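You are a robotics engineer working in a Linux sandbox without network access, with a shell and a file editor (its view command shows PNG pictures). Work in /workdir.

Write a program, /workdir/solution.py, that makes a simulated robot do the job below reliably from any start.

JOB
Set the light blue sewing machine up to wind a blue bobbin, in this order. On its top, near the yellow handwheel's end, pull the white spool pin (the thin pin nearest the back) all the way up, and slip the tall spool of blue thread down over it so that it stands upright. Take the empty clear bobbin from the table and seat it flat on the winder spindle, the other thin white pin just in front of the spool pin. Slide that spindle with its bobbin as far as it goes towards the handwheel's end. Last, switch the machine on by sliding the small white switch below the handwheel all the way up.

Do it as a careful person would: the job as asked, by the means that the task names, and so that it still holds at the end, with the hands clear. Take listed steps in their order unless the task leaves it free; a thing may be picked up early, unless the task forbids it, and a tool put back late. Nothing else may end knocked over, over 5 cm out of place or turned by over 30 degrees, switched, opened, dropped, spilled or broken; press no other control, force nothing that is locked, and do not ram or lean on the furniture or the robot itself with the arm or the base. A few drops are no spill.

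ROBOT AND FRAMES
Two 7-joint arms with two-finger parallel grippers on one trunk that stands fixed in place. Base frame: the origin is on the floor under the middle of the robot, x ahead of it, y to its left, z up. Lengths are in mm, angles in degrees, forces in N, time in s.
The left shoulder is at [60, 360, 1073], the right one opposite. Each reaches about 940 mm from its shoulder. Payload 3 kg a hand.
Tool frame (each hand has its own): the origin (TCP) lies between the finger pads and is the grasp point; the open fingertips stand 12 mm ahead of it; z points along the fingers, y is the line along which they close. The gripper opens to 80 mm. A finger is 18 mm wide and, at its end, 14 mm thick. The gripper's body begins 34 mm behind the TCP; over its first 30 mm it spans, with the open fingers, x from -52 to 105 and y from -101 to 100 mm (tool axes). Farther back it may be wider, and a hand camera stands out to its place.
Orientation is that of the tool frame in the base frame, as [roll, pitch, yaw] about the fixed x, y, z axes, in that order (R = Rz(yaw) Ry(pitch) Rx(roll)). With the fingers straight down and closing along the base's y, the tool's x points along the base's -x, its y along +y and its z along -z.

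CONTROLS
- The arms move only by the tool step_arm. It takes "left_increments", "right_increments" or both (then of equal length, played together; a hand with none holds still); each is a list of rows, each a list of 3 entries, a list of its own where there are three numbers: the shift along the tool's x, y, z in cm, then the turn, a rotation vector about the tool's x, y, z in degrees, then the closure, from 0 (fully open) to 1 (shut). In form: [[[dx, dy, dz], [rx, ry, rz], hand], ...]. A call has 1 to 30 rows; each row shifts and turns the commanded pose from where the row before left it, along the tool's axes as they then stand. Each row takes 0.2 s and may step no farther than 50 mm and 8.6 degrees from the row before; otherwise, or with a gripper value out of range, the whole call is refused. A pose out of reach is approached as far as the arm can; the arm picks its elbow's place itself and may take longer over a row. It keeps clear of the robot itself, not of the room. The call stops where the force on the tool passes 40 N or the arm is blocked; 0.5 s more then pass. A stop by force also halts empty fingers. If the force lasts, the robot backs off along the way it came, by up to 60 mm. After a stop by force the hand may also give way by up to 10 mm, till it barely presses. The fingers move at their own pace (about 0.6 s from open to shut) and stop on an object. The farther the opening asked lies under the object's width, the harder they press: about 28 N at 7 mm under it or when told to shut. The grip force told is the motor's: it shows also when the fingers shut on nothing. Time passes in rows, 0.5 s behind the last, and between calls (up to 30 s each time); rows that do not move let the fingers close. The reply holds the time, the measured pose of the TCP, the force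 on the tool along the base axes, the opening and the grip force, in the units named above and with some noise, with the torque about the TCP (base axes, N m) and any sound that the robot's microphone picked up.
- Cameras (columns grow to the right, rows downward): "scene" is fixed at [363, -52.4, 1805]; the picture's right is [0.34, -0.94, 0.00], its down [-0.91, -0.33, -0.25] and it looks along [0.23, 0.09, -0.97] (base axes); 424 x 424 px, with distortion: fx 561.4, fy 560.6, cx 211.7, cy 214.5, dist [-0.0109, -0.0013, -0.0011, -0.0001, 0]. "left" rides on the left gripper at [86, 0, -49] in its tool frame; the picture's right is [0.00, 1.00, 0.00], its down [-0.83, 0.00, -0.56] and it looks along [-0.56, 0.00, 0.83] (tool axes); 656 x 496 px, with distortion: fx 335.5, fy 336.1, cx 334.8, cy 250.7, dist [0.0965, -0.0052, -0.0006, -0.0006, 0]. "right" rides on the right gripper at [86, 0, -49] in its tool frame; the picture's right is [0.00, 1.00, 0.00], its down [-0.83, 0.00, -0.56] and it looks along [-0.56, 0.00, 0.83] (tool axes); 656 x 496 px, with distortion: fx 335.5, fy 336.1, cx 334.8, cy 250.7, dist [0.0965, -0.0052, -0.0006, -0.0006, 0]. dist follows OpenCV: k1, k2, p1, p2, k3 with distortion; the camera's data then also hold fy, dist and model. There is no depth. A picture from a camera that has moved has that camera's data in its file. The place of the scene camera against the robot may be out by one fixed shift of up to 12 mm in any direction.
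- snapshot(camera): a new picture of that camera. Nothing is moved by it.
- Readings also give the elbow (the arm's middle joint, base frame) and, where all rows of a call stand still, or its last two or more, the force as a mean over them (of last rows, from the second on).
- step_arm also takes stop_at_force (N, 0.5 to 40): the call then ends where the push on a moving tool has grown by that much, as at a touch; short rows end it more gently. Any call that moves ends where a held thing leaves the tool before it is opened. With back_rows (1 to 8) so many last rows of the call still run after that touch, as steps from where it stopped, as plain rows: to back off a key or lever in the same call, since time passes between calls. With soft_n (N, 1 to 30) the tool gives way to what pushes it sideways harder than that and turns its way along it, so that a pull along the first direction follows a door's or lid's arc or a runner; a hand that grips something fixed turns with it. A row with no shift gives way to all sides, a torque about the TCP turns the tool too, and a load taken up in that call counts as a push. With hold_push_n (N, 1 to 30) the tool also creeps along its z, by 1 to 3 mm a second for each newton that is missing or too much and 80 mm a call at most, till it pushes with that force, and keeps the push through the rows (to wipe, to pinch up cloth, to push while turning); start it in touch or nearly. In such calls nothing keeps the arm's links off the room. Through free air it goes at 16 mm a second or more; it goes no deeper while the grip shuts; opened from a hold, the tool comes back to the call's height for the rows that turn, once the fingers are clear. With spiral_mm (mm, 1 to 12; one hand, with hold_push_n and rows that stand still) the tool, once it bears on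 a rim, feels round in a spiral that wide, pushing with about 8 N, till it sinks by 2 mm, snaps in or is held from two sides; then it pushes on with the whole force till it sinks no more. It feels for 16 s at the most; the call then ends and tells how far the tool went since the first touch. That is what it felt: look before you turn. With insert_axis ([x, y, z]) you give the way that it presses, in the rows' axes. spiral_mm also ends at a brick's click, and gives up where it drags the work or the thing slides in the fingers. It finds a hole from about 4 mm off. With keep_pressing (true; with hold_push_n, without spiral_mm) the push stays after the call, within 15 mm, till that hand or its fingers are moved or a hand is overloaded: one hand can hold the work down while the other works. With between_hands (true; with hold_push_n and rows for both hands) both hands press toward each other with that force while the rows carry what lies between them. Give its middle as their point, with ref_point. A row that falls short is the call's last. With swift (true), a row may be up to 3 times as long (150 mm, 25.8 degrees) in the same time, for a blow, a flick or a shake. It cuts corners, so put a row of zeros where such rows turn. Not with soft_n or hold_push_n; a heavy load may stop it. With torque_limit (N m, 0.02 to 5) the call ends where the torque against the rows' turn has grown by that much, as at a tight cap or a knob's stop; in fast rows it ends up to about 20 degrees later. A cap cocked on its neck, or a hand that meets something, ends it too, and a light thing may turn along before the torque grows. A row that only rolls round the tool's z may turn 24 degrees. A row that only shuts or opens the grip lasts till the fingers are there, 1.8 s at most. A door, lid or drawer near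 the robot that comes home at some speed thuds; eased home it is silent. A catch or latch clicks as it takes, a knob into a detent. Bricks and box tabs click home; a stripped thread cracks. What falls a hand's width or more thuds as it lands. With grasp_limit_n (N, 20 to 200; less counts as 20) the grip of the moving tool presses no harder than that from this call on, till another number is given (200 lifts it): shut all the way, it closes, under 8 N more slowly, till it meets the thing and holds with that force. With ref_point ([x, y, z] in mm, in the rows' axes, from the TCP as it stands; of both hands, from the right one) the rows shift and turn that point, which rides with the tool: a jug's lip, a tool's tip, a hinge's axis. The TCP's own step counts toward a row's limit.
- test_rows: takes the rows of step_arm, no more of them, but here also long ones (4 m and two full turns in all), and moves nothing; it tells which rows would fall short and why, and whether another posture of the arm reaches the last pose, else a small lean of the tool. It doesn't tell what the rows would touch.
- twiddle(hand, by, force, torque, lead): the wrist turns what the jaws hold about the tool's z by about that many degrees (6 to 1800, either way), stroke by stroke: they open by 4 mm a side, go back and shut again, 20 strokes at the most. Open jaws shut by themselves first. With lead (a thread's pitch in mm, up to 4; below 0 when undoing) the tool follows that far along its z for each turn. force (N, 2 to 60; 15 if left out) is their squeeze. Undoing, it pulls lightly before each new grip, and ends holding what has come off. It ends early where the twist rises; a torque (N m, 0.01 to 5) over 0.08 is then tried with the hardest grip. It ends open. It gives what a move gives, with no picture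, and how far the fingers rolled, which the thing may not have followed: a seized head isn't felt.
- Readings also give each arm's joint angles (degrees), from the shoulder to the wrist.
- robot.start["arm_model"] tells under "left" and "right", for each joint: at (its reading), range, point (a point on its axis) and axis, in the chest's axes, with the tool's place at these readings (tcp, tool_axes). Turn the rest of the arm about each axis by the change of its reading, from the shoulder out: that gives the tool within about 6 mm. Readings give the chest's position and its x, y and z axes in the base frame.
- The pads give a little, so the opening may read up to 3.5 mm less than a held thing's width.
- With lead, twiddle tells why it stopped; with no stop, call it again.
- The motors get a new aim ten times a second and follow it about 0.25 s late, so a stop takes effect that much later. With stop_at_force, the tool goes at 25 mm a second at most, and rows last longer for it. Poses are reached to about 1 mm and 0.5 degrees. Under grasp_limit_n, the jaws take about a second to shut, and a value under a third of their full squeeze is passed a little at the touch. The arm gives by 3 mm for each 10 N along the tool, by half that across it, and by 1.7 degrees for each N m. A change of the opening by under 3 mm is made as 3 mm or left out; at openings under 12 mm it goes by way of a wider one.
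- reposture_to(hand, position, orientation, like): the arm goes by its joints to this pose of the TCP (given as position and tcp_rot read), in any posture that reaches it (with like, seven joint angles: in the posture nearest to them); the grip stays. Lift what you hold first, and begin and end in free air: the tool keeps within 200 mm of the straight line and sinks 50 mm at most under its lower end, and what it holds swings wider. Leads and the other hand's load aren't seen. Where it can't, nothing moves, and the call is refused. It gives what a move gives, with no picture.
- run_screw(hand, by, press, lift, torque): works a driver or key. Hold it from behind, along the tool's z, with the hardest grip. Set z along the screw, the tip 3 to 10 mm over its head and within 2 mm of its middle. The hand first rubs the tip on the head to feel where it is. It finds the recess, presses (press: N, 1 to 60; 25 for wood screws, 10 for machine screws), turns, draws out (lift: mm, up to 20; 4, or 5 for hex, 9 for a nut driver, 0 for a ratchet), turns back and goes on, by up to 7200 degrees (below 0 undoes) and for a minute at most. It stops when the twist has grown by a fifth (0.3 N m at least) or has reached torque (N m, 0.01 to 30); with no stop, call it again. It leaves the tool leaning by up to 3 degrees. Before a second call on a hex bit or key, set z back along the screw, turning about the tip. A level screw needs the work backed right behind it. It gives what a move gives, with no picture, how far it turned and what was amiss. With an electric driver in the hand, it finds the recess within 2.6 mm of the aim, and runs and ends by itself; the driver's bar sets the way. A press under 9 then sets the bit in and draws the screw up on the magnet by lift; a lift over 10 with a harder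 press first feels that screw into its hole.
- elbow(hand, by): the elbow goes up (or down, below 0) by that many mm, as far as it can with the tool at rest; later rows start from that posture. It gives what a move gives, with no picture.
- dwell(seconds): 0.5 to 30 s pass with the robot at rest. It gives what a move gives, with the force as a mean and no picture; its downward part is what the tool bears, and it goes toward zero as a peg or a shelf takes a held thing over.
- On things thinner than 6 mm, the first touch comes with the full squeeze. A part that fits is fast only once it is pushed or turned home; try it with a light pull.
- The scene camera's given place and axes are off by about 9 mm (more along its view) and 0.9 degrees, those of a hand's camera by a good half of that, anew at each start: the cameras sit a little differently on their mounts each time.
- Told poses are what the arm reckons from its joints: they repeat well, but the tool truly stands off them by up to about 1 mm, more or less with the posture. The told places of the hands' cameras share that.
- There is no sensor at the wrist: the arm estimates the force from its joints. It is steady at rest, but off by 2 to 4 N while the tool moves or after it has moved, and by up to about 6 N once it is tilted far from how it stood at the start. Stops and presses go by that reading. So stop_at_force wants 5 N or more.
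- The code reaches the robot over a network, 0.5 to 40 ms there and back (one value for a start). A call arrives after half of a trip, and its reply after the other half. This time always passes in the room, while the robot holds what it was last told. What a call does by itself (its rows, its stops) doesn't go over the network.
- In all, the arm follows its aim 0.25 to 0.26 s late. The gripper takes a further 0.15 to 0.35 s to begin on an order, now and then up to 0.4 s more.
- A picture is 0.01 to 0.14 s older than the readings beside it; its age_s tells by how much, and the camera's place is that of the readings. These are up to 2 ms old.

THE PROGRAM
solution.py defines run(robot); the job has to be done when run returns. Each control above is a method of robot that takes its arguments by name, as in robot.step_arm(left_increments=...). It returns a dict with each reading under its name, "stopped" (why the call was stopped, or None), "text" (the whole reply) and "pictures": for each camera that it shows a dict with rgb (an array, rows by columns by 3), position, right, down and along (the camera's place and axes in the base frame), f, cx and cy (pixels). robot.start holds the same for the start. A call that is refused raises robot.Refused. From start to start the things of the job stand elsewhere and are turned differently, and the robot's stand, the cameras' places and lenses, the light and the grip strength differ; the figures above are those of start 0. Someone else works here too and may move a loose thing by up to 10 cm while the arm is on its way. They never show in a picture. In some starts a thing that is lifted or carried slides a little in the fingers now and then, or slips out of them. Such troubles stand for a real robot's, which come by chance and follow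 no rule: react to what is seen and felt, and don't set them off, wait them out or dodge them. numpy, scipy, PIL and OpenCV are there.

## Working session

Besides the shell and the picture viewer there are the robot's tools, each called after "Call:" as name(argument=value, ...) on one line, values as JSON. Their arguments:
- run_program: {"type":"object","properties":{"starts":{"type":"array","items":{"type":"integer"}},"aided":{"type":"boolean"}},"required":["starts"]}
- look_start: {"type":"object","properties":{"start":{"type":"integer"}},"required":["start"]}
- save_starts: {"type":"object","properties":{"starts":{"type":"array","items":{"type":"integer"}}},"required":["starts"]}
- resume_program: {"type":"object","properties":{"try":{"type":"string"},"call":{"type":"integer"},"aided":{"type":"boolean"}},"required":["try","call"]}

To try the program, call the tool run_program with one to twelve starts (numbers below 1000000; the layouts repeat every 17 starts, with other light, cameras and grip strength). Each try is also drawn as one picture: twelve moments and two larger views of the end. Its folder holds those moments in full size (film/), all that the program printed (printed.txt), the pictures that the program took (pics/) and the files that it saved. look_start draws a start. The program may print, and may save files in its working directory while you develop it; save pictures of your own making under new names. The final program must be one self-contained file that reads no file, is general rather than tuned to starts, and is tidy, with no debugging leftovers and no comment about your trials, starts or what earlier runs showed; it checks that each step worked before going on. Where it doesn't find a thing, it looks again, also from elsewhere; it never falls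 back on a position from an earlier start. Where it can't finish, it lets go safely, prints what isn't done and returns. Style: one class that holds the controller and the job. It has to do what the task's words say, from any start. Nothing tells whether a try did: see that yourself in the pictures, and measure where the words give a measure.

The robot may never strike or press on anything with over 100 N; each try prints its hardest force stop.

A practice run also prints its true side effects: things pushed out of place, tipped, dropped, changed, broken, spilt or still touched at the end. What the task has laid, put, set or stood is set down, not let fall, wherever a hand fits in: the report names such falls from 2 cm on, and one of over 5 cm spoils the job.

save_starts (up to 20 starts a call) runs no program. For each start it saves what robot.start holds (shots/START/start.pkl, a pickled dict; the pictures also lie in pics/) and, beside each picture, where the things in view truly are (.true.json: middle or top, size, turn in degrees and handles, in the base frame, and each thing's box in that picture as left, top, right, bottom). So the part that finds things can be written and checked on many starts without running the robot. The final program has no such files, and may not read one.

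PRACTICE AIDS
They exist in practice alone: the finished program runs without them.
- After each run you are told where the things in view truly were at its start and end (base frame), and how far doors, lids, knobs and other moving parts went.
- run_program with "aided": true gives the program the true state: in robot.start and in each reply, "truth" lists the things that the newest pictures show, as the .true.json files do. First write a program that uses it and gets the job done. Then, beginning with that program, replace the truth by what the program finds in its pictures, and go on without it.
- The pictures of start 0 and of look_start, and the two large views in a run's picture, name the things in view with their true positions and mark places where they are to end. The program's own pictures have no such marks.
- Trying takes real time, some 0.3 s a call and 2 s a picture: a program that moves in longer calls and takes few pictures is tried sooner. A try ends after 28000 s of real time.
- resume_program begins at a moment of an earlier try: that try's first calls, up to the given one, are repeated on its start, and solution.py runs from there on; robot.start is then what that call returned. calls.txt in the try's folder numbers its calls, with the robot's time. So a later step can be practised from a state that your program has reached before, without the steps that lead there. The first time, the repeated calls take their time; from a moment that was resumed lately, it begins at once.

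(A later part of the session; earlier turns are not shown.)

```bash
cd /workdir; cat dev/p1_vision.py
```

```text
"""Sets a sewing machine up to wind a blue bobbin.

Every thing is found by laying a model of its outline over a hand camera's picture.
The right hand works the machine's controls, the left hand brings the spool and the bobbin.
Lengths are in mm, angles in degrees, forces in N.
"""
from collections import namedtuple
from contextlib import suppress
from itertools import product
from types import SimpleNamespace

import cv2
import numpy as np
from scipy.spatial import cKDTree
from scipy.spatial.transform import Rotation

UP = np.array([0.0, 0.0, 1.0])

# The machine's frame: origin at the spool pin's foot, x away from the handwheel, y to the front.
MACHINE_HEIGHT = 236.0
MACHINE_BOXES = np.array([[[-59, -26, -300], [214, 86, 16]],  # body
                          [[-85, -12, -300], [-59, 72, 0]],  # handwheel and plugs
                          [[-24, 0, -300], [104, 96, -12]],  # stitch dial and reverse lever
                          [[-55, -15, -300], [15, 35, 46]]], float)  # posts
PIN_TOP, PIN_TRAVEL = 12.3, 32.0
SPINDLE = np.array([-20.0, 23.0, 0.0])
SPINDLE_SEAT, SPINDLE_TOP, WINDER_TRAVEL = 3.7, 20.9, 6.0
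STOPPER = np.array([-45.0, 16.1, 0.0])
SWITCH = np.array([-57.2, 57.3, -133.3])
SWITCH_TRAVEL = 10.0
SPOOL_RADIUS, SPOOL_HEIGHT = 13.0, 44.0
BOBBIN_RADIUS, BOBBIN_HEIGHT = 10.05, 11.6

# The arm and its hand.
SHOULDERS = {"left": np.array([60.0, 360.0, 1073.0]), "right": np.array([60.0, -360.0, 1073.0])}
PARKED = {"left": np.array([670.0, 320.0, 1180.0]), "right": np.array([440.0, -360.0, 1193.0])}
CAMERA = np.array([86.0, 0.0, -49.0])
FINGER_TIP, FINGER_HALF_WIDTH, FULL_GAP = 12.0, 9.0, 80.0
WRIST_BEHIND, WRIST_ASIDE, LEAST_STRETCH, EASY_STRETCH = 207.0, 88.0, 300.0, 697.0
TILT_BACK, TILT_AHEAD = -45, 30  # Beyond these tilts the hand's body or its camera meets the table.
GRIP_PLAY, CROSSING_HEIGHT = 12.0, 150.0
MOST_TRIES, MOST_SEARCHES = 10, 2

# An ink is the mix of red, green and blue that rises across an outline, from inside to outside.
DARK = (0.33, 0.33, 0.33)
BRIGHT = (-0.33, -0.33, -0.33)
WHITE_ON_BLUE = (-1.0, 0.0, 1.0)
CLEAR = (-0.6, 0.0, -0.4)
THREAD = (0.6, 0.6, -0.4)
ANY = (0.0, 0.0, 0.0)

# A convex piece of a model. One with no ink isn't looked for; a solid one hides those listed later.
Part = namedtuple("Part", "points ink solid", defaults=(None, True))
Outline = namedtuple("Outline", "index first second share pixels normals")
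# A loose round thing as seen: top is the direction of its axis, UP where it stands.
Sighting = namedtuple("Sighting", "kind centre top score", defaults=(UP, 0.0))
# How the hand takes a thing: back is how far it stays behind the thing's middle, width what the fingers span.
Grip = namedtuple("Grip", "heading tilt back width")


# ---------------------------------------------------------------- geometry

def turn(rotation_vector):
    return cv2.Rodrigues(np.radians(np.asarray(rotation_vector, float)))[0]


def tool_axes(heading, tilt=0.0):
    """Fingers down and leaning towards the heading, with the camera behind them."""
    return turn(heading * UP) @ turn([0, 180 - tilt, 0])


def unit(vector):
    return vector / np.linalg.norm(vector)


def bearing(vector):
    return np.degrees(np.arctan2(vector[1], vector[0]))


def level(heading):
    return turn(heading * UP)[:, 0]


def lathe(foot, *profile):
    """Points of a body turned about the upright through foot, from (radius, height) pairs."""
    angles = np.linspace(0, 2 * np.pi, 40, endpoint=False)
    ring = np.c_[np.cos(angles), np.sin(angles), np.zeros_like(angles)]
    return np.vstack([foot + radius * ring + height * UP for radius, height in profile])


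def box(xs, ys, zs):
    return np.array(list(product(xs, ys, zs)), float)


def placed(parts, origin, axes=np.eye(3)):
    return [part._replace(points=part.points @ axes.T + origin) for part in parts]


# ---------------------------------------------------------------- models

def finger_parts(gap):
    """The side of the fingertips that faces the camera, in the tool frame."""
    parts = []
    for side in (-1, 1):
        inner, pad, seam, outer = side * (gap / 2 + np.array([-1.0, 2.6, 9.2, 13.8]))
        parts += [Part(box([8.6], [inner, pad], [-8, 12])),
                  Part(box([8.6], [inner, outer], [-9, -5.8])),
                  Part(box([8.6], [seam + side * 3.5, outer + side], [-9, 12])),
                  Part(box([8.6], [inner, seam], [-6.5, 9.85]), DARK, False),
                  Part(box([8.6], [seam, outer], [-6.5, 9.85]), ANY, False)]
    return parts


def finger_covers(gap):
    """What the fingers hide of the picture, in the tool frame."""
    covers = []
    for side in (-1, 1):
        covers.append(box([-9, 9], side * (gap / 2 + np.array([1.8, 14])), [-7, 10.3]))
        covers.append(np.vstack([box([-9, 9], side * (gap / 2 + np.array([9, 16])), [-6]),
                                 box([-11, 11], side * (gap / 2 + np.array([16, 27])), [-34])]))
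    return covers


def stopper_parts():
    return [Part(lathe(STOPPER, (6.3, 6.8), (7.47, 8), (7.47, 11.4), (6.3, 12.6)), WHITE_ON_BLUE),
            Part(lathe(STOPPER, (3.4, 0), (3.4, 6.8)))]


def spindle_parts(slide=0.0):
    foot = SPINDLE - [slide, 0, 0]
    return [Part(lathe(foot, (2.7, 3.4), (2.7, SPINDLE_TOP - 1), (1.7, SPINDLE_TOP)), WHITE_ON_BLUE),
            Part(lathe(foot, (5.97, 2.8), (5.97, 3.4)), WHITE_ON_BLUE)]


def pin_parts(lift=0.0):
    top = PIN_TOP + lift
    return [Part(lathe(0, (2.7, top - 7.7), (2.7, top - 1), (1.7, top)), WHITE_ON_BLUE),
            Part(lathe(0, (2.25, 0), (2.25, top - 7.7)), WHITE_ON_BLUE),
            Part(lathe(0, (5.87, 0.1)), DARK)]


def switch_parts(travel=0.0):
    knob = box([-6.4, 0], [-5, 5], [travel - 5, travel + 5])
    plate = box([0], [-8, 8], [-9.1, 18.9])
    return [Part(knob + SWITCH, BRIGHT), Part(plate + SWITCH, DARK)]


def spool_parts():
    """A spool about its middle, with the end that is seen at +z."""
    end, neck = SPOOL_HEIGHT / 2, SPOOL_HEIGHT / 2 - 2.6
    return [Part(lathe(0, (4, end)), DARK, False),
            Part(lathe(0, (12.95, neck), (12.95, end - 0.2)), ANY),
            Part(lathe(0, (12, -neck), (12, neck)), THREAD),
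            Part(lathe(0, (12.95, 0.2 - end), (12.95, -neck)), ANY)]


def bobbin_parts():
    """A bobbin about its middle: two flanges that can be seen through."""
    return [Part(lathe(0, (BOBBIN_RADIUS, side * 4.75), (BOBBIN_RADIUS, side * 5.3)), CLEAR, False)
            for side in (1, -1)]


def wound_bobbin_parts():
    upper, lower = (part._replace(ink=ANY, solid=True) for part in bobbin_parts())
    return [Part(lathe(0, (3, 5.5)), DARK, False), upper, Part(lathe(0, (8.4, -4.75), (8.4, 4.75)), DARK), lower]


def loaded_spindle_parts(slide=0.0, raised=0.0):
    """The spindle's tip, and the bobbin on it, raised by so much off its seat."""
    seat = SPINDLE + [-slide, 0, SPINDLE_SEAT]
    top = SPINDLE_TOP - SPINDLE_SEAT
    return ([Part(lathe(seat, (2.7, BOBBIN_HEIGHT + 1), (2.7, top - 1), (1.7, top)), ANY, False)]
            + placed(bobbin_parts(), seat + (BOBBIN_HEIGHT / 2 + raised) * UP))


def hand_points(gap):
    """The underside of the hand with its camera and wrist, in the tool frame."""
    across, middle = np.arange(-102, 103, 12), np.arange(-18, 19, 9)
    fingers = np.outer([-1, 1], gap / 2 + np.array([0, 7, 14])).ravel()
    return np.vstack([box([-9, 0, 9], fingers, [-6, FINGER_TIP]),
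                      box([-11, 11], [-gap / 2 - 24, gap / 2 + 24], [-22]),
                      box([-20, 0, 20], across, [-34]), box([-30, 30], across, [-70]),
                      box([-52, -38], middle, [-44]), box([-52], middle, [-74]),
                      box([76], middle, [-60]), box([97], middle, [-48]), box([110], middle, [-68]),
                      lathe(0, (55, -120), (60, -200), (60, -270))[::2]])


def left_arm_points(position, axes, gap):
    """The left hand in a pose, and the forearm's end, which stands out to the sides of the wrist."""
    fingers, wrist = axes[:, 2], position - WRIST_BEHIND * axes[:, 2]
    side = unit(np.cross(wrist - SHOULDERS["left"] - 200 * UP, fingers))
    forearm = lathe([WRIST_ASIDE, 0, 0], (60, -135), (60, 0), (60, 135))[::2]
    return np.vstack([position + hand_points(gap) @ axes.T, wrist + forearm @ [np.cross(side, fingers), fingers, side]])


# ---------------------------------------------------------------- pictures

def make_view(picture):
    axes = np.array([picture["right"], picture["down"], picture["along"]], float).T
    left, _, right = np.linalg.svd(axes)
    lens = np.array([[picture["f"], 0, picture["cx"]],
                     [0, picture.get("fy", picture["f"]), picture["cy"]], [0, 0, 1]], float)
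    return SimpleNamespace(eye=np.array(picture["position"], float), axes=left @ right, lens=lens,
                           dist=np.array(picture.get("dist", np.zeros(5)), float),
                           rgb=cv2.GaussianBlur(np.asarray(picture["rgb"], np.float32), (0, 0), 0.7),
                           fields={}, covers=[])


def project(view, points):
    local = (points - view.eye) @ view.axes
    x, y = (local[..., k] / np.maximum(local[..., 2], 1) for k in (0, 1))
    k1, k2, p1, p2, k3 = view.dist
    r2 = np.minimum(x * x + y * y, 4)
    gain = 1 + r2 * (k1 + r2 * (k2 + r2 * k3))
    bent = np.stack([x * gain + 2 * p1 * x * y + p2 * (r2 + 2 * x * x),
                     y * gain + 2 * p2 * x * y + p1 * (r2 + 2 * y * y)], -1)
    return bent * np.diag(view.lens)[:2] + view.lens[:2, 2]


def onto_plane(view, pixel, point, normal=UP):
    """Where the ray through a pixel meets a plane."""
    flat = cv2.undistortPointsIter(np.array(pixel, float).reshape(1, 1, 2), view.lens, view.dist,
                                   None, None, (cv2.TERM_CRITERIA_COUNT, 20, 0))
    ray = view.axes @ np.append(flat.ravel(), 1)
    return view.eye + ray * ((point - view.eye) @ normal) / (ray @ normal)


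def in_picture(view, pixels, margin=4):
    size = np.array(view.rgb.shape[1::-1])
    return np.all((pixels > margin) & (pixels < size - margin), -1)


def sample(image, pixels):
    grid = np.asarray(pixels, np.float32).reshape(-1, pixels.shape[-2], 2)
    values = cv2.remap(image, grid, None, cv2.INTER_CUBIC, borderMode=cv2.BORDER_REPLICATE)
    return values.reshape(*pixels.shape[:-1], -1)


def hull_of(pixels):
    """Corner indices and outward side normals of the convex hull."""
    corners = cv2.convexHull(pixels.astype(np.float32), returnPoints=False)[:, 0]
    sides = pixels[np.roll(corners, -1)] - pixels[corners]
    lengths = np.maximum(np.linalg.norm(sides, axis=1), 1e-9)
    return corners, lengths, np.c_[sides[:, 1], -sides[:, 0]] / lengths[:, None]


def cover_of(view, points):
    """The sides of the convex patch that the points hide in the picture, as normals and offsets."""
    uv = project(view, points)
    corners, _, normals = hull_of(uv)
    return normals, (uv[corners] * normals).sum(1)


def uncovered(view, pixels, covers, margin):
    seen = in_picture(view, pixels)
    for normals, offsets in covers:
        seen &= (pixels @ normals.T - offsets).max(1) > margin
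    return seen


def outlines(view, parts):
    """Points every two pixels along the visible outline of each inked part."""
    covers, found = list(view.covers), []
    for index, part in enumerate(parts):
        uv = project(view, part.points)
        corners, lengths, normals = hull_of(uv)
        if part.ink:
            ends = np.cumsum(lengths)
            steps = np.arange(1, ends[-1], max(2, ends[-1] / 300))
            side = np.searchsorted(ends, steps)
            share = (1 - (ends[side] - steps) / lengths[side])[:, None]
            first, second = corners[side], np.roll(corners, -1)[side]
            pixels = uv[first] + share * (uv[second] - uv[first])
            seen = uncovered(view, pixels, covers, 1.5)
            if seen.any():
                found.append(Outline(index, *(a[seen] for a in (first, second, share, pixels, normals[side]))))
        if part.solid:
            covers.append((normals, (uv[corners] * normals).sum(1)))
    return found


def direction_field(view, ink):
    """Direction of the picture's edges, of length near 1 at any clear edge (doubled angles for ANY)."""
    if ink not in view.fields:
        smooth = cv2.GaussianBlur(view.rgb, (0, 0), 1.0)
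        gx, gy = (cv2.Sobel(smooth, cv2.CV_32F, *order, scale=1 / 8) for order in ((1, 0), (0, 1)))
        if ink == ANY:
            field = np.dstack([(gx * gx - gy * gy).mean(2), (2 * gx * gy).mean(2)])
            field /= ((gx * gx + gy * gy).mean(2) + 6)[..., None]
        else:
            field = np.dstack([gx @ np.float32(ink), gy @ np.float32(ink)])
            field /= np.linalg.norm(field, axis=2, keepdims=True) + 1.5
        view.fields[ink] = field
    return view.fields[ink]


def agreement(view, parts, radius=0):
    """How well the outline suits the picture (1 at best), for each shift of up to radius pixels."""
    size = 2 * radius + 1
    total, count = np.zeros((size, size), np.float32), 0
    for line in outlines(view, parts):
        ink, (nx, ny) = parts[line.index].ink, line.normals.T
        wanted = np.c_[nx * nx - ny * ny, 2 * nx * ny] if ink == ANY else line.normals
        spots = np.round(line.pixels).astype(int)
        low, high = spots.min(0), spots.max(0) + 1
        stencil = np.zeros((*(high - low)[::-1], 2), np.float32)
        np.add.at(stencil, tuple((spots - low).T[::-1]), wanted)
        window = cv2.warpAffine(direction_field(view, ink), np.c_[np.eye(2), radius - low],
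                                (high - low + 2 * radius).tolist(), flags=cv2.INTER_NEAREST)
        total += cv2.matchTemplate(window, stencil, cv2.TM_CCORR)
        count += len(spots)
    return total / max(count, 25)


def score(view, parts):
    return float(agreement(view, parts)[0, 0])


def best_shift(view, parts, anchor, within, normal=UP):
    """Score and length of the shift along a plane that lays the parts best on the picture."""
    radius = int(np.ceil(within * view.lens[0, 0] / max((anchor - view.eye) @ view.axes[:, 2], 50)))
    _, value, _, spot = cv2.minMaxLoc(agreement(view, parts, radius))
    return value, onto_plane(view, project(view, anchor) + spot - radius, anchor, normal) - anchor


def square(centre, extent, step):
    return centre + box(*[np.arange(-extent, extent + 1, step)] * 2, [0])


def candidates(view, parts_at, centre, extent, most, tile=30):
    """The likeliest spots for a model on the level square round centre, best first."""
    found, spots = [], square(centre, extent, tile)
    for spot in spots[in_picture(view, project(view, spots), 0)]:
        parts = parts_at(spot)
        value, shift = best_shift(view, parts, parts[0].points.mean(0), 0.65 * tile)
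        found.append((value, spot + shift))
    places = []
    for _, spot in sorted(found, key=lambda item: -item[0]):
        if len(places) < most and all(np.linalg.norm(spot - other) > 8 for other in places):
            places.append(spot)
    return places


def edge_offsets(view, line, ink, reach):
    """Distance along each normal to the strongest edge within reach, and whether there is one."""
    steps = np.arange(-reach - 1, reach + 1.1, 0.5)
    rays = line.pixels[:, None] + line.normals[:, None] * steps[:, None]
    along = line.normals[:, None, ::-1] * [1, -1]
    profile = sum(sample(view.rgb, rays + k * along) for k in (-1, 0, 1)) / 3
    slope = profile[:, 2:] - profile[:, :-2]
    slope = np.sqrt((slope ** 2).mean(2)) if ink == ANY else slope @ ink
    before, middle, after, steps = slope[:, :-2], slope[:, 1:-1], slope[:, 2:], steps[2:-2]
    peaks = np.where((middle >= before) & (middle > after), middle, 0)
    best = np.arange(len(peaks)), np.argmax(peaks * np.exp(-0.5 * (steps / reach) ** 2), 1)
    bend = np.minimum(before[best] - 2 * middle[best] + after[best], -1e-6)
    return steps[best[1]] + 0.25 * (before[best] - after[best]) / bend, peaks[best] > 2


def fit(view, model, guess, spread, reaches=(5, 3, 2, 1.5)):
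    """The parameters near the guess that put the model's outline on the edges, and their score."""
    guess, spread = np.array(guess, float), np.array(spread, float)
    values = guess.copy()
    for reach in reaches:
        parts = model(values)
        lines = outlines(view, parts)
        if not lines:
            return guess, 0.0
        edges = [edge_offsets(view, line, parts[line.index].ink, reach) for line in lines]
        offsets, valid = (np.concatenate(column) for column in zip(*edges))

        def advance(trial):
            moved, shifts = model(trial), []
            for line in lines:
                uv = project(view, moved[line.index].points)
                pixels = uv[line.first] + line.share * (uv[line.second] - uv[line.first])
                shifts.append(((pixels - line.pixels) * line.normals).sum(1))
            return np.concatenate(shifts)

        slopes = np.stack([advance(values + nudge) / 0.01 for nudge in 0.01 * np.eye(len(values))], 1)
        step = np.zeros_like(values)
        for width in (1.0, 0.5, 0.3, 0.3):
            weights = valid / (1 + ((offsets - slopes @ step) / (width * reach)) ** 2)
            step = np.linalg.solve(slopes.T @ (slopes * weights[:, None]) + np.diag(spread ** -2),
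                                   slopes.T @ (weights * offsets) + (guess - values) / spread ** 2)
        values += step
    return values, score(view, model(values))
```

```bash
cd /workdir; sed -n 1,420p dev/p2_job.py
```

```text
def blue_patch(view):
    """The middle pixel of the largest light blue patch, or None."""
    pixels = view.rgb.reshape(-1, 3)
    grey = np.median(pixels[pixels.sum(1) > np.median(pixels.sum(1))], 0)
    red, green, blue = np.moveaxis(view.rgb / grey, 2, 0)
    mask = ((blue > 1.2 * red) & (green > 1.08 * red) & (blue > 0.75)).astype(np.uint8)
    mask = cv2.morphologyEx(mask, cv2.MORPH_CLOSE, np.ones((5, 5), np.uint8))
    _, _, stats, middles = cv2.connectedComponentsWithStats(mask)
    areas = stats[1:, cv2.CC_STAT_AREA]
    return middles[1 + np.argmax(areas)] if areas.size and areas.max() > 1000 else None


def is_bare(view, pixels):
    """Whether each pixel has the table's tint, and no sharper edge near it than the table's own grain."""
    smooth = np.log(cv2.GaussianBlur(view.rgb, (0, 0), 1.0) + 20)
    gx, gy = (cv2.Sobel(smooth, cv2.CV_32F, *order, scale=1 / 8) for order in ((1, 0), (0, 1)))
    strength = cv2.dilate(np.hypot(gx, gy).max(2), np.ones((5, 5), np.uint8))
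    colour = sample(smooth, pixels)
    return (sample(strength, pixels)[:, 0] < 0.045) & (np.ptp(colour - np.median(colour, 0), axis=1) < 0.16)


# ---------------------------------------------------------------- loose things

def is_lying(sighting):
    return abs(sighting.top[2]) < 0.5


def seen_axes(view, sighting):
    """The thing's axes, with z at the end and x at the side that face the camera."""
    sight = view.eye - sighting.centre
    end = np.copysign(1, sight @ sighting.top) * sighting.top
    across = unit(np.cross(end, sight))
    return np.c_[np.cross(across, end), across, end]


def seen_parts(view, sighting):
    return placed(sighting.kind.parts, sighting.centre, seen_axes(view, sighting))


def shows_side(view, sighting):
    return abs(unit(view.eye - sighting.centre) @ sighting.top) < 0.93


def colours(view, sighting, points):
    """The picture's colours at points given in the thing's axes."""
    return sample(view.rgb, project(view, sighting.centre + points @ seen_axes(view, sighting).T)) + 1


def ring_colour(view, sighting, radius, height, spread):
    """The colour on an arc round the thing's axis that spreads from the side facing the camera."""
    angles = np.radians(np.linspace(-spread, spread, 15))
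    arc = np.c_[radius * np.cos(angles), radius * np.sin(angles), np.full_like(angles, height)]
    return np.median(colours(view, sighting, arc), 0)


def has_blue_thread(view, sighting):
    red, green, blue = ring_colour(view, sighting, 12, -10, 50) / np.median(view.rgb, (0, 1))
    return blue > 1.4 * red and blue > 1.2 * green


def has_no_thread(view, sighting):
    """Whether no part of the bobbin is much darker, in any colour, than the table round it."""
    inside = colours(view, sighting, lathe(0, *product((1, 3, 5, 7, 9), (-4.5, 0, 4.5))))
    around = ring_colour(view, sighting, 19, -BOBBIN_HEIGHT / 2, 180)
    return np.percentile((inside / around).min(1), 3) > 0.65


def label_end(view, sighting):
    """The direction of the spool's end that bears the yellow label."""
    face = colours(view, sighting, lathe(0, *product((6, 7.5, 9), [SPOOL_HEIGHT / 2])))
    red, _, blue = (face / ring_colour(view, sighting, SPOOL_RADIUS, SPOOL_HEIGHT / 2 - 1.3, 50)).T
    return seen_axes(view, sighting)[:, 2] * (1 if np.percentile(blue / red, 25) < 0.83 else -1)


def shows_pin_tip(view, sighting):
    """Whether the spool's dark hole is filled by the white tip of the raised pin."""
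    tip, label = (ring_colour(view, sighting, radius, SPOOL_HEIGHT / 2, 180)[1] for radius in (0.8, 7.5))
    return tip > 0.85 * label


def locate(view, guess):
    """The thing as it is seen near the guess, on the same level."""
    parts = placed(seen_parts(view, guess), -guess.centre)
    _, shift = best_shift(view, placed(parts, guess.centre), guess.centre, 8)
    values, value = fit(view, lambda v: placed(parts, v[:3], turn(v[3] * UP)),
                        [*(guess.centre + shift), 0], [3, 3, 0.3, 10 if is_lying(guess) else 0.1])
    whole = in_picture(view, project(view, values[:3]), 20) and uncovered(
        view, project(view, values[None, :3]), view.covers, 5)[0]
    return Sighting(guess.kind, values[:3], turn(values[3] * UP) @ guess.top, value if whole else 0.0)


def postures(kind, spot):
    """The ways in which a thing can rest on a spot of the table: standing first, then lying."""
    return ([Sighting(kind, spot + kind.height / 2 * UP)]
            + [Sighting(kind, spot + kind.radius * UP, level(heading)) for heading in range(0, 180, 15)])


def seek(view, guess):
    """The likeliest sightings of a thing in the posture of the guess, far round it."""
    spots = candidates(view, lambda spot: seen_parts(view, guess._replace(centre=spot)), guess.centre, 210,
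                       2 if is_lying(guess) else 8)
    return [locate(view, guess._replace(centre=spot)) for spot in spots]


def grip_pose(sighting, grip):
    """The hand's pose on a thing; on a low one the fingertips are just over the table."""
    kind, tilt = sighting.kind, np.radians(grip.tilt)
    tips = FINGER_TIP * np.cos(tilt) + FINGER_HALF_WIDTH * abs(np.sin(tilt))
    height = tips + 3.5 - kind.radius if is_lying(sighting) else max(tips + 1, kind.grip_height) - kind.height / 2
    return sighting.centre + height * UP - grip.back * level(grip.heading), tool_axes(grip.heading, grip.tilt)


def righting_grips(sighting):
    """The grips from which the hand's whole range of tilt stands a lying thing up, or lays an upturned one down."""
    if not is_lying(sighting):
        ends = [level(heading) for heading in range(0, 360, 10)]
    else:
        ends = [sighting.top] if sighting.kind is SPOOL else [sighting.top, -sighting.top]
    return [Grip(bearing(side * end), tilt, 0, 2 * sighting.kind.radius)
            for end in ends for side, tilt in ((1, TILT_BACK), (-1, TILT_AHEAD))]


def any_grips(sighting):
    """The grips that at least serve to carry a thing elsewhere; a lying one may be taken askew."""
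    kind = sighting.kind
    if is_lying(sighting):
        spans = [(bearing(turn(angle * UP) @ sighting.top), abs(level(angle)) @ [2 * kind.radius, kind.height, 0])
                 for angle in range(0, 360, 15)]
    else:
        spans = [(heading, 2 * kind.radius) for heading in range(-170, 71, 10)]
    return [Grip(heading, tilt, back, width)
            for (heading, width), tilt, back in product(spans, np.linspace(TILT_BACK, TILT_AHEAD, 11), (0, 4, 8))]


# Each kind that is mounted has a post, a seat under it, and the hand's heading there.
SPOOL = SimpleNamespace(name="blue spool", parts=spool_parts(), radius=SPOOL_RADIUS, height=SPOOL_HEIGHT,
                        clear_score=0.47, sure_score=0.47, is_wanted=has_blue_thread, grip_height=28.0, heading=-35.0,
                        tip=(PIN_TOP + PIN_TRAVEL) * UP, seat=np.zeros(3))
BOBBIN = SimpleNamespace(name="empty bobbin", parts=bobbin_parts(), radius=BOBBIN_RADIUS, height=BOBBIN_HEIGHT,
                         clear_score=0.49, sure_score=0.6, is_wanted=has_no_thread, grip_height=13.0, heading=-20.0,
                         tip=SPINDLE + SPINDLE_TOP * UP, seat=SPINDLE + SPINDLE_SEAT * UP)
WOUND_BOBBIN = SimpleNamespace(name="wound bobbin", parts=wound_bobbin_parts(), radius=BOBBIN_RADIUS,
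                               height=BOBBIN_HEIGHT, clear_score=0.52)


# ---------------------------------------------------------------- the controller and the job

class BobbinWinding:
    """Drives both arms through the job. A step that goes wrong raises an error and is tried anew."""

    def __init__(self, robot):
        self.robot, self.state = robot, robot.start
        self.aims = {hand: self.pose(hand)[0] for hand in SHOULDERS}
        self.opening = dict.fromkeys(SHOULDERS, FULL_GAP)
        self.camera_errors = {hand: [] for hand in SHOULDERS}
        self.origin, self.yaw = None, 0.0
        self.lift = self.slide = 0.0
        self.spool_on = self.bobbin_on = False
        self.others, self.clutter = [], cKDTree(np.empty((0, 2)))
        self.load, self.last_held, self.failed_grips = None, {}, []

    # ---- arms

    def pose(self, hand):
        angles = self.state[hand + "_tcp_rot"]
        return (np.array(self.state[hand + "_position"], float),
                Rotation.from_euler("xyz", angles, degrees=True).as_matrix())

    def gap(self, hand):
        return self.state[hand + "_finger_gap"]

    def check_load(self):
        if self.load:
            kind = self.load.kind
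            self.last_held[kind.name] = self.pose("left")[0]
            if self.gap("left") < min(2 * kind.radius, kind.height) - 5:
                self.load = None
                raise RuntimeError(f"the {kind.name} slipped out")

    def drive(self, hand, position, axes, stride, **options):
        """Goes straight towards a pose in rows of at most stride; tells whether the arm was stopped."""
        start, start_axes = self.aims[hand], self.pose(hand)[1]
        shift, length = position - start, np.linalg.norm(position - start)
        twist = np.zeros(3) if axes is None else Rotation.from_matrix(start_axes.T @ axes).as_rotvec(degrees=True)
        count = int(np.ceil(max(length / stride, np.linalg.norm(twist) / 6, 1)))
        rows = [[(shift @ start_axes @ turn(twist * k / count) / count / 10).tolist(), (twist / count).tolist(),
                 1 - self.opening[hand] / FULL_GAP] for k in range(count)]
        for first in range(0, count, 30):
            self.state = self.robot.step_arm(**{hand + "_increments": rows[first:first + 30]}, **options)
            if self.state["stopped"]:
                break

        # The arm lands with some scatter, so a short move corrects the aim only in part.
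        reached = self.pose(hand)[0]
        if self.state["stopped"]:
            position = start + shift * ((reached - start) @ shift) / max(length ** 2, 1e-6)
        rough = length > 25 or np.linalg.norm(reached - position) > 4
        self.aims[hand] = position + (reached - position) * (1 if rough else 0.3)
        self.check_load()
        if "blocked" in (self.state["stopped"] or ""):
            raise RuntimeError(f"the {hand} arm was blocked")
        return bool(self.state["stopped"])

    def head_for(self, hand, position, axes=None, stride=35.0):
        """Goes through free air as near to a pose as the arm can."""
        if self.drive(hand, position, axes, stride):
            raise RuntimeError(f"the {hand} arm was stopped: {self.state['stopped']}")

    def move(self, hand, position, axes=None, stride=35.0):
        self.head_for(hand, position, axes, stride)
        if np.linalg.norm(self.pose(hand)[0] - position) > 12:
            raise RuntimeError(f"the {hand} arm can't reach its aim")

    def settle(self, hand, position, axes):
        """Moves, and makes up for what the arm falls short by."""
        for _ in range(3):
            self.move(hand, position, axes, 15.0)
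            if np.linalg.norm(self.pose(hand)[0] - position) < 0.5:
                break

    def feel(self, hand, position, force, stride=2.0, axes=None):
        """Goes slowly towards a position; tells whether it met something with that force."""
        return self.drive(hand, position, axes, stride, stop_at_force=force)

    def shift(self, hand, offset, stride=10.0):
        self.head_for(hand, self.aims[hand] + offset, None, stride)

    def rise(self, hand, height):
        if self.aims[hand][2] < height - 3:
            self.shift(hand, (height - self.aims[hand][2]) * UP, 25.0)

    def open_to(self, hand, opening):
        self.opening[hand] = opening
        self.shift(hand, np.zeros(3))

    def park(self, hand):
        """Takes the hand up, then back in front of its shoulder."""
        if self.origin is not None:
            self.rise(hand, self.origin[2] + 110)
        self.opening[hand] = FULL_GAP
        self.move(hand, PARKED[hand], tool_axes(0))

    def reaches(self, hand, position, axes):
        """Whether the arm takes this pose with ease."""
        wrist = position - WRIST_BEHIND * axes[:, 2] - SHOULDERS[hand]
        stretch = np.hypot(wrist @ axes[:, 2], np.linalg.norm(np.cross(wrist, axes[:, 2])) - WRIST_ASIDE)
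        return (LEAST_STRETCH < np.linalg.norm(wrist[:2]) and stretch < EASY_STRETCH
                and -171 < bearing(-axes[:, 0]) < min(bearing(wrist) + 105, 71))

    def least_tilt(self, hand, position, heading):
        """How far the fingers must lean towards the heading to reach the position."""
        return next((tilt for tilt in range(40) if self.reaches(hand, position, tool_axes(heading, tilt))), 40)

    # ---- cameras

    def snap(self, hand):
        """A picture from the hand's camera at rest, with the camera's place in the tool frame."""
        self.state = self.robot.dwell(seconds=0.5)
        self.check_load()
        view = make_view(self.robot.snapshot(camera=hand)["pictures"][hand])
        position, axes = self.pose(hand)
        view.eye, view.axes = (view.eye - position) @ axes, axes.T @ view.axes
        return view

    def calibrate(self, hand):
        """Finds the camera's error from the open fingers, seen against three backgrounds."""
        views = []
        for heading in (-30, 30, 0):
            self.move(hand, PARKED[hand], tool_axes(heading))
            views.append(self.snap(hand))
        merged = SimpleNamespace(**vars(views[0]))
        merged.fields = {ink: np.mean([direction_field(view, ink) for view in views], 0) for ink in (DARK, ANY)}
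        fingers, along = finger_parts(self.gap(hand)), merged.axes[:, 2]
        tries = [(*best_shift(merged, placed(fingers, depth), depth, 18, along), depth)
                 for depth in np.outer(np.arange(-27, 28, 1.5), along)]
        _, shift, depth = max(tries, key=lambda item: item[0])
        for view in views:
            self.note_camera_error(hand, view, depth + shift)
        if not self.camera_errors[hand]:
            raise RuntimeError(f"the {hand} camera doesn't show its fingers")

    def note_camera_error(self, hand, view, guess):
        fingers = finger_parts(self.gap(hand))
        error, value = fit(view, lambda v: placed(fingers, v[:3], turn(v[3:])),
                           [*guess, 0, 0, 0], [3, 3, 3, 0.3, 0.3, 0.5])
        if value > 0.6:
            self.camera_errors[hand].append(error)

    def look(self, hand):
        """A view from the hand's camera in the base frame, with the camera's place corrected."""
        view = self.snap(hand)
        position, axes = self.pose(hand)
        if self.gap(hand) > FULL_GAP - 2:
            self.note_camera_error(hand, view, np.median(self.camera_errors[hand], 0)[:3])
        error = np.median(self.camera_errors[hand], 0)
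        undo = axes @ turn(error[3:]).T
        view.eye, view.axes = position + undo @ (view.eye - error[:3]), undo @ view.axes
        view.covers = [cover_of(view, position + cover @ axes.T) for cover in finger_covers(self.gap(hand))]
        return view

    # ---- the machine

    def on_machine(self, point):
        return self.origin + turn(self.yaw * UP) @ point

    def top_parts(self, view, values, slide):
        """The machine's top for the values of its origin and its turn, the nearest post first."""
        origin, axes = values[:3], turn(values[3:])
        spool = [Part(lathe(0, (SPOOL_RADIUS + 1, 0), (SPOOL_RADIUS + 1, SPOOL_HEIGHT)))]
        posts = [(STOPPER, stopper_parts()),
                 (SPINDLE, loaded_spindle_parts(slide) if self.bobbin_on else spindle_parts(slide)),
                 (np.zeros(3), spool if self.spool_on else pin_parts(self.lift))]
        posts.sort(key=lambda post: np.linalg.norm(view.eye - self.on_machine(post[0])))
        return placed([part for _, parts in posts for part in parts], origin, axes)

    def measure_machine(self, view, within=6.0):
        """Corrects the machine's place from a view; tells whether it was seen near the old one."""
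        guess = np.array([*self.origin, 0, 0, self.yaw])
        tries = [(*best_shift(view, self.top_parts(view, guess, slide), self.on_machine(SPINDLE), within), slide)
                 for slide in (0.0, WINDER_TRAVEL)]
        _, shift, slide = max(tries, key=lambda item: item[0])
        guess[:3] += shift
        values, value = fit(view, lambda v: self.top_parts(view, v, slide), guess,
                            [3, 3, 2, 0.3, 0.3, 1], (8, 5, 3, 2, 1.5))
        if value > 0.45:
            self.origin, self.yaw, self.slide = values[:3], values[5], slide
        return value > 0.45

    def search_view(self, view, around):
        """Seeks the spool pin and the stopper at their distance from each other."""
        pins = candidates(view, lambda spot: placed(pin_parts(self.lift), spot), around, 180, 5)
        stoppers = candidates(view, lambda spot: placed(stopper_parts(), spot - STOPPER), around, 180, 8)
        best = (0.55, None)
        for pin, stopper in product(pins, stoppers):
            scale = np.linalg.norm(STOPPER) / max(np.linalg.norm(stopper - pin), 1)
            if 0.7 < scale < 1.3:
                yaw = (bearing(stopper - pin) - bearing(STOPPER) + 180) % 360 - 180
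                parts = stopper_parts() + spindle_parts() + pin_parts(self.lift)
                values, value = fit(view, lambda v: placed(parts, v[:3], turn(v[3] * UP)),
                                    [*(view.eye + (pin - view.eye) * scale), yaw], [20, 20, 20, 10], (8, 5, 3, 2, 1.5))
                best = max(best, (value, values), key=lambda item: item[0])
        if best[1] is not None:
            self.origin, self.yaw = best[1][:3], best[1][3]
        return best[1] is not None

    def find_machine(self):
        """Looks from above where the scene camera shows light blue, then round about."""
        scene = make_view(self.robot.snapshot(camera="scene")["pictures"]["scene"])
        patch, ahead = blue_patch(scene), SHOULDERS["right"] + [640, 200, -110]
        middle = ahead if patch is None else onto_plane(scene, patch, ahead)
        for offset in ([0, 0], [-90, 0], [0, -120], [0, 120], [80, 0], [-90, -240], [-90, 240]):
            around = middle + [offset[0] - 80, offset[1] - 20, 0]
            self.move("right", around + [-50, 0, 200], tool_axes(0))
            if self.search_view(self.look("right"), around):
                return
        raise LookupError("the sewing machine wasn't found")

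    def hover(self, hand, point, heading):
        """Takes the hand to a point over the machine."""
        position, heading = self.on_machine(point), self.yaw + heading
        self.rise(hand, position[2])
        self.move(hand, position, tool_axes(heading, self.least_tilt(hand, position, heading)))

    def view_of_machine(self, hand):
        """A view in which the machine's place was measured."""
        view = self.look(hand)
        if not self.measure_machine(view) and not self.measure_machine(view, 110):
            raise RuntimeError("the machine's top isn't seen where it was")
        return view

    def read_travel(self, view, parts_at, full):
        """How far along its travel a sliding part stands, given its parts at any travel, and the score."""
        def model(values):
            return placed(parts_at(values[0]), self.origin, turn(self.yaw * UP))
        guess = max(np.linspace(0, full, 33), key=lambda travel: score(view, model([travel])))
        values, value = fit(view, model, [guess], [1])
        return values[0], value

    # ---- the table

    def on_table(self, x, y):
        return self.on_machine([x, y, -MACHINE_HEIGHT])

    def room(self, points, things):
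        """How far each point is from the machine and from the things."""
        local = (points - self.origin) @ turn(self.yaw * UP)
        distances = [np.maximum(low - local, local - high).max(-1) for low, high in MACHINE_BOXES]
        for kind, centre, top, _ in things:
            along = (points - centre) @ top
            aside = np.sqrt(abs(((points - centre) ** 2).sum(-1) - along ** 2))
            distances.append(np.maximum(aside - kind.radius, abs(along) - kind.height / 2))
        return np.min(distances, 0)

    def in_sight(self, points, eye, things, margin=0.0):
        rays = points + np.multiply.outer(np.linspace(0, 1, 25) ** 2, eye - points)
        return self.room(rays, things).min(0) > margin

    def hindrance(self, position, axes, opening):
        """0 for a pose of the left hand with ample room round it, infinite for one that it can't take."""
        if not self.reaches("left", position, axes):
            return np.inf
        points = left_arm_points(position, axes, opening)
        room = self.room(points, self.others).min()
        low = points[points[:, 2] < self.on_table(0, 0)[2] + 35, :2]
        weights = np.where(np.linalg.norm(low - position[:2], axis=1) > opening / 2 + 20, 5, 1.5)
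        crowding = weights @ (self.clutter.query(low)[0] < 10)
        return 10 * max(0, 6 - room) + max(0, 20 - room) + crowding if room > 1 else np.inf

    def cross(self, position, heading, tilt):
        """Takes the left hand up, across and down to a pose; over the machine, if anything is in the way."""
        start, axes = self.pose("left")
        angles = np.linspace((bearing(-axes[:, 0]), np.degrees(np.arcsin(-axes[2, 0]))), (heading, tilt), 9)
        path, high = np.linspace(start, position, 9), self.origin[2] + 110
        above = np.append(position[:2], max(position[2], self.on_table(0, 0)[2] + CROSSING_HEIGHT))
        path[:, 2] = max(min(start[2], high), above[2])
        room = [self.room(left_arm_points(point, tool_axes(*pair), self.opening["left"]), self.others).min()
                for point, pair in zip(path, angles)]
        if min(room) < min(20, room[0], room[-1]) - 1:
```

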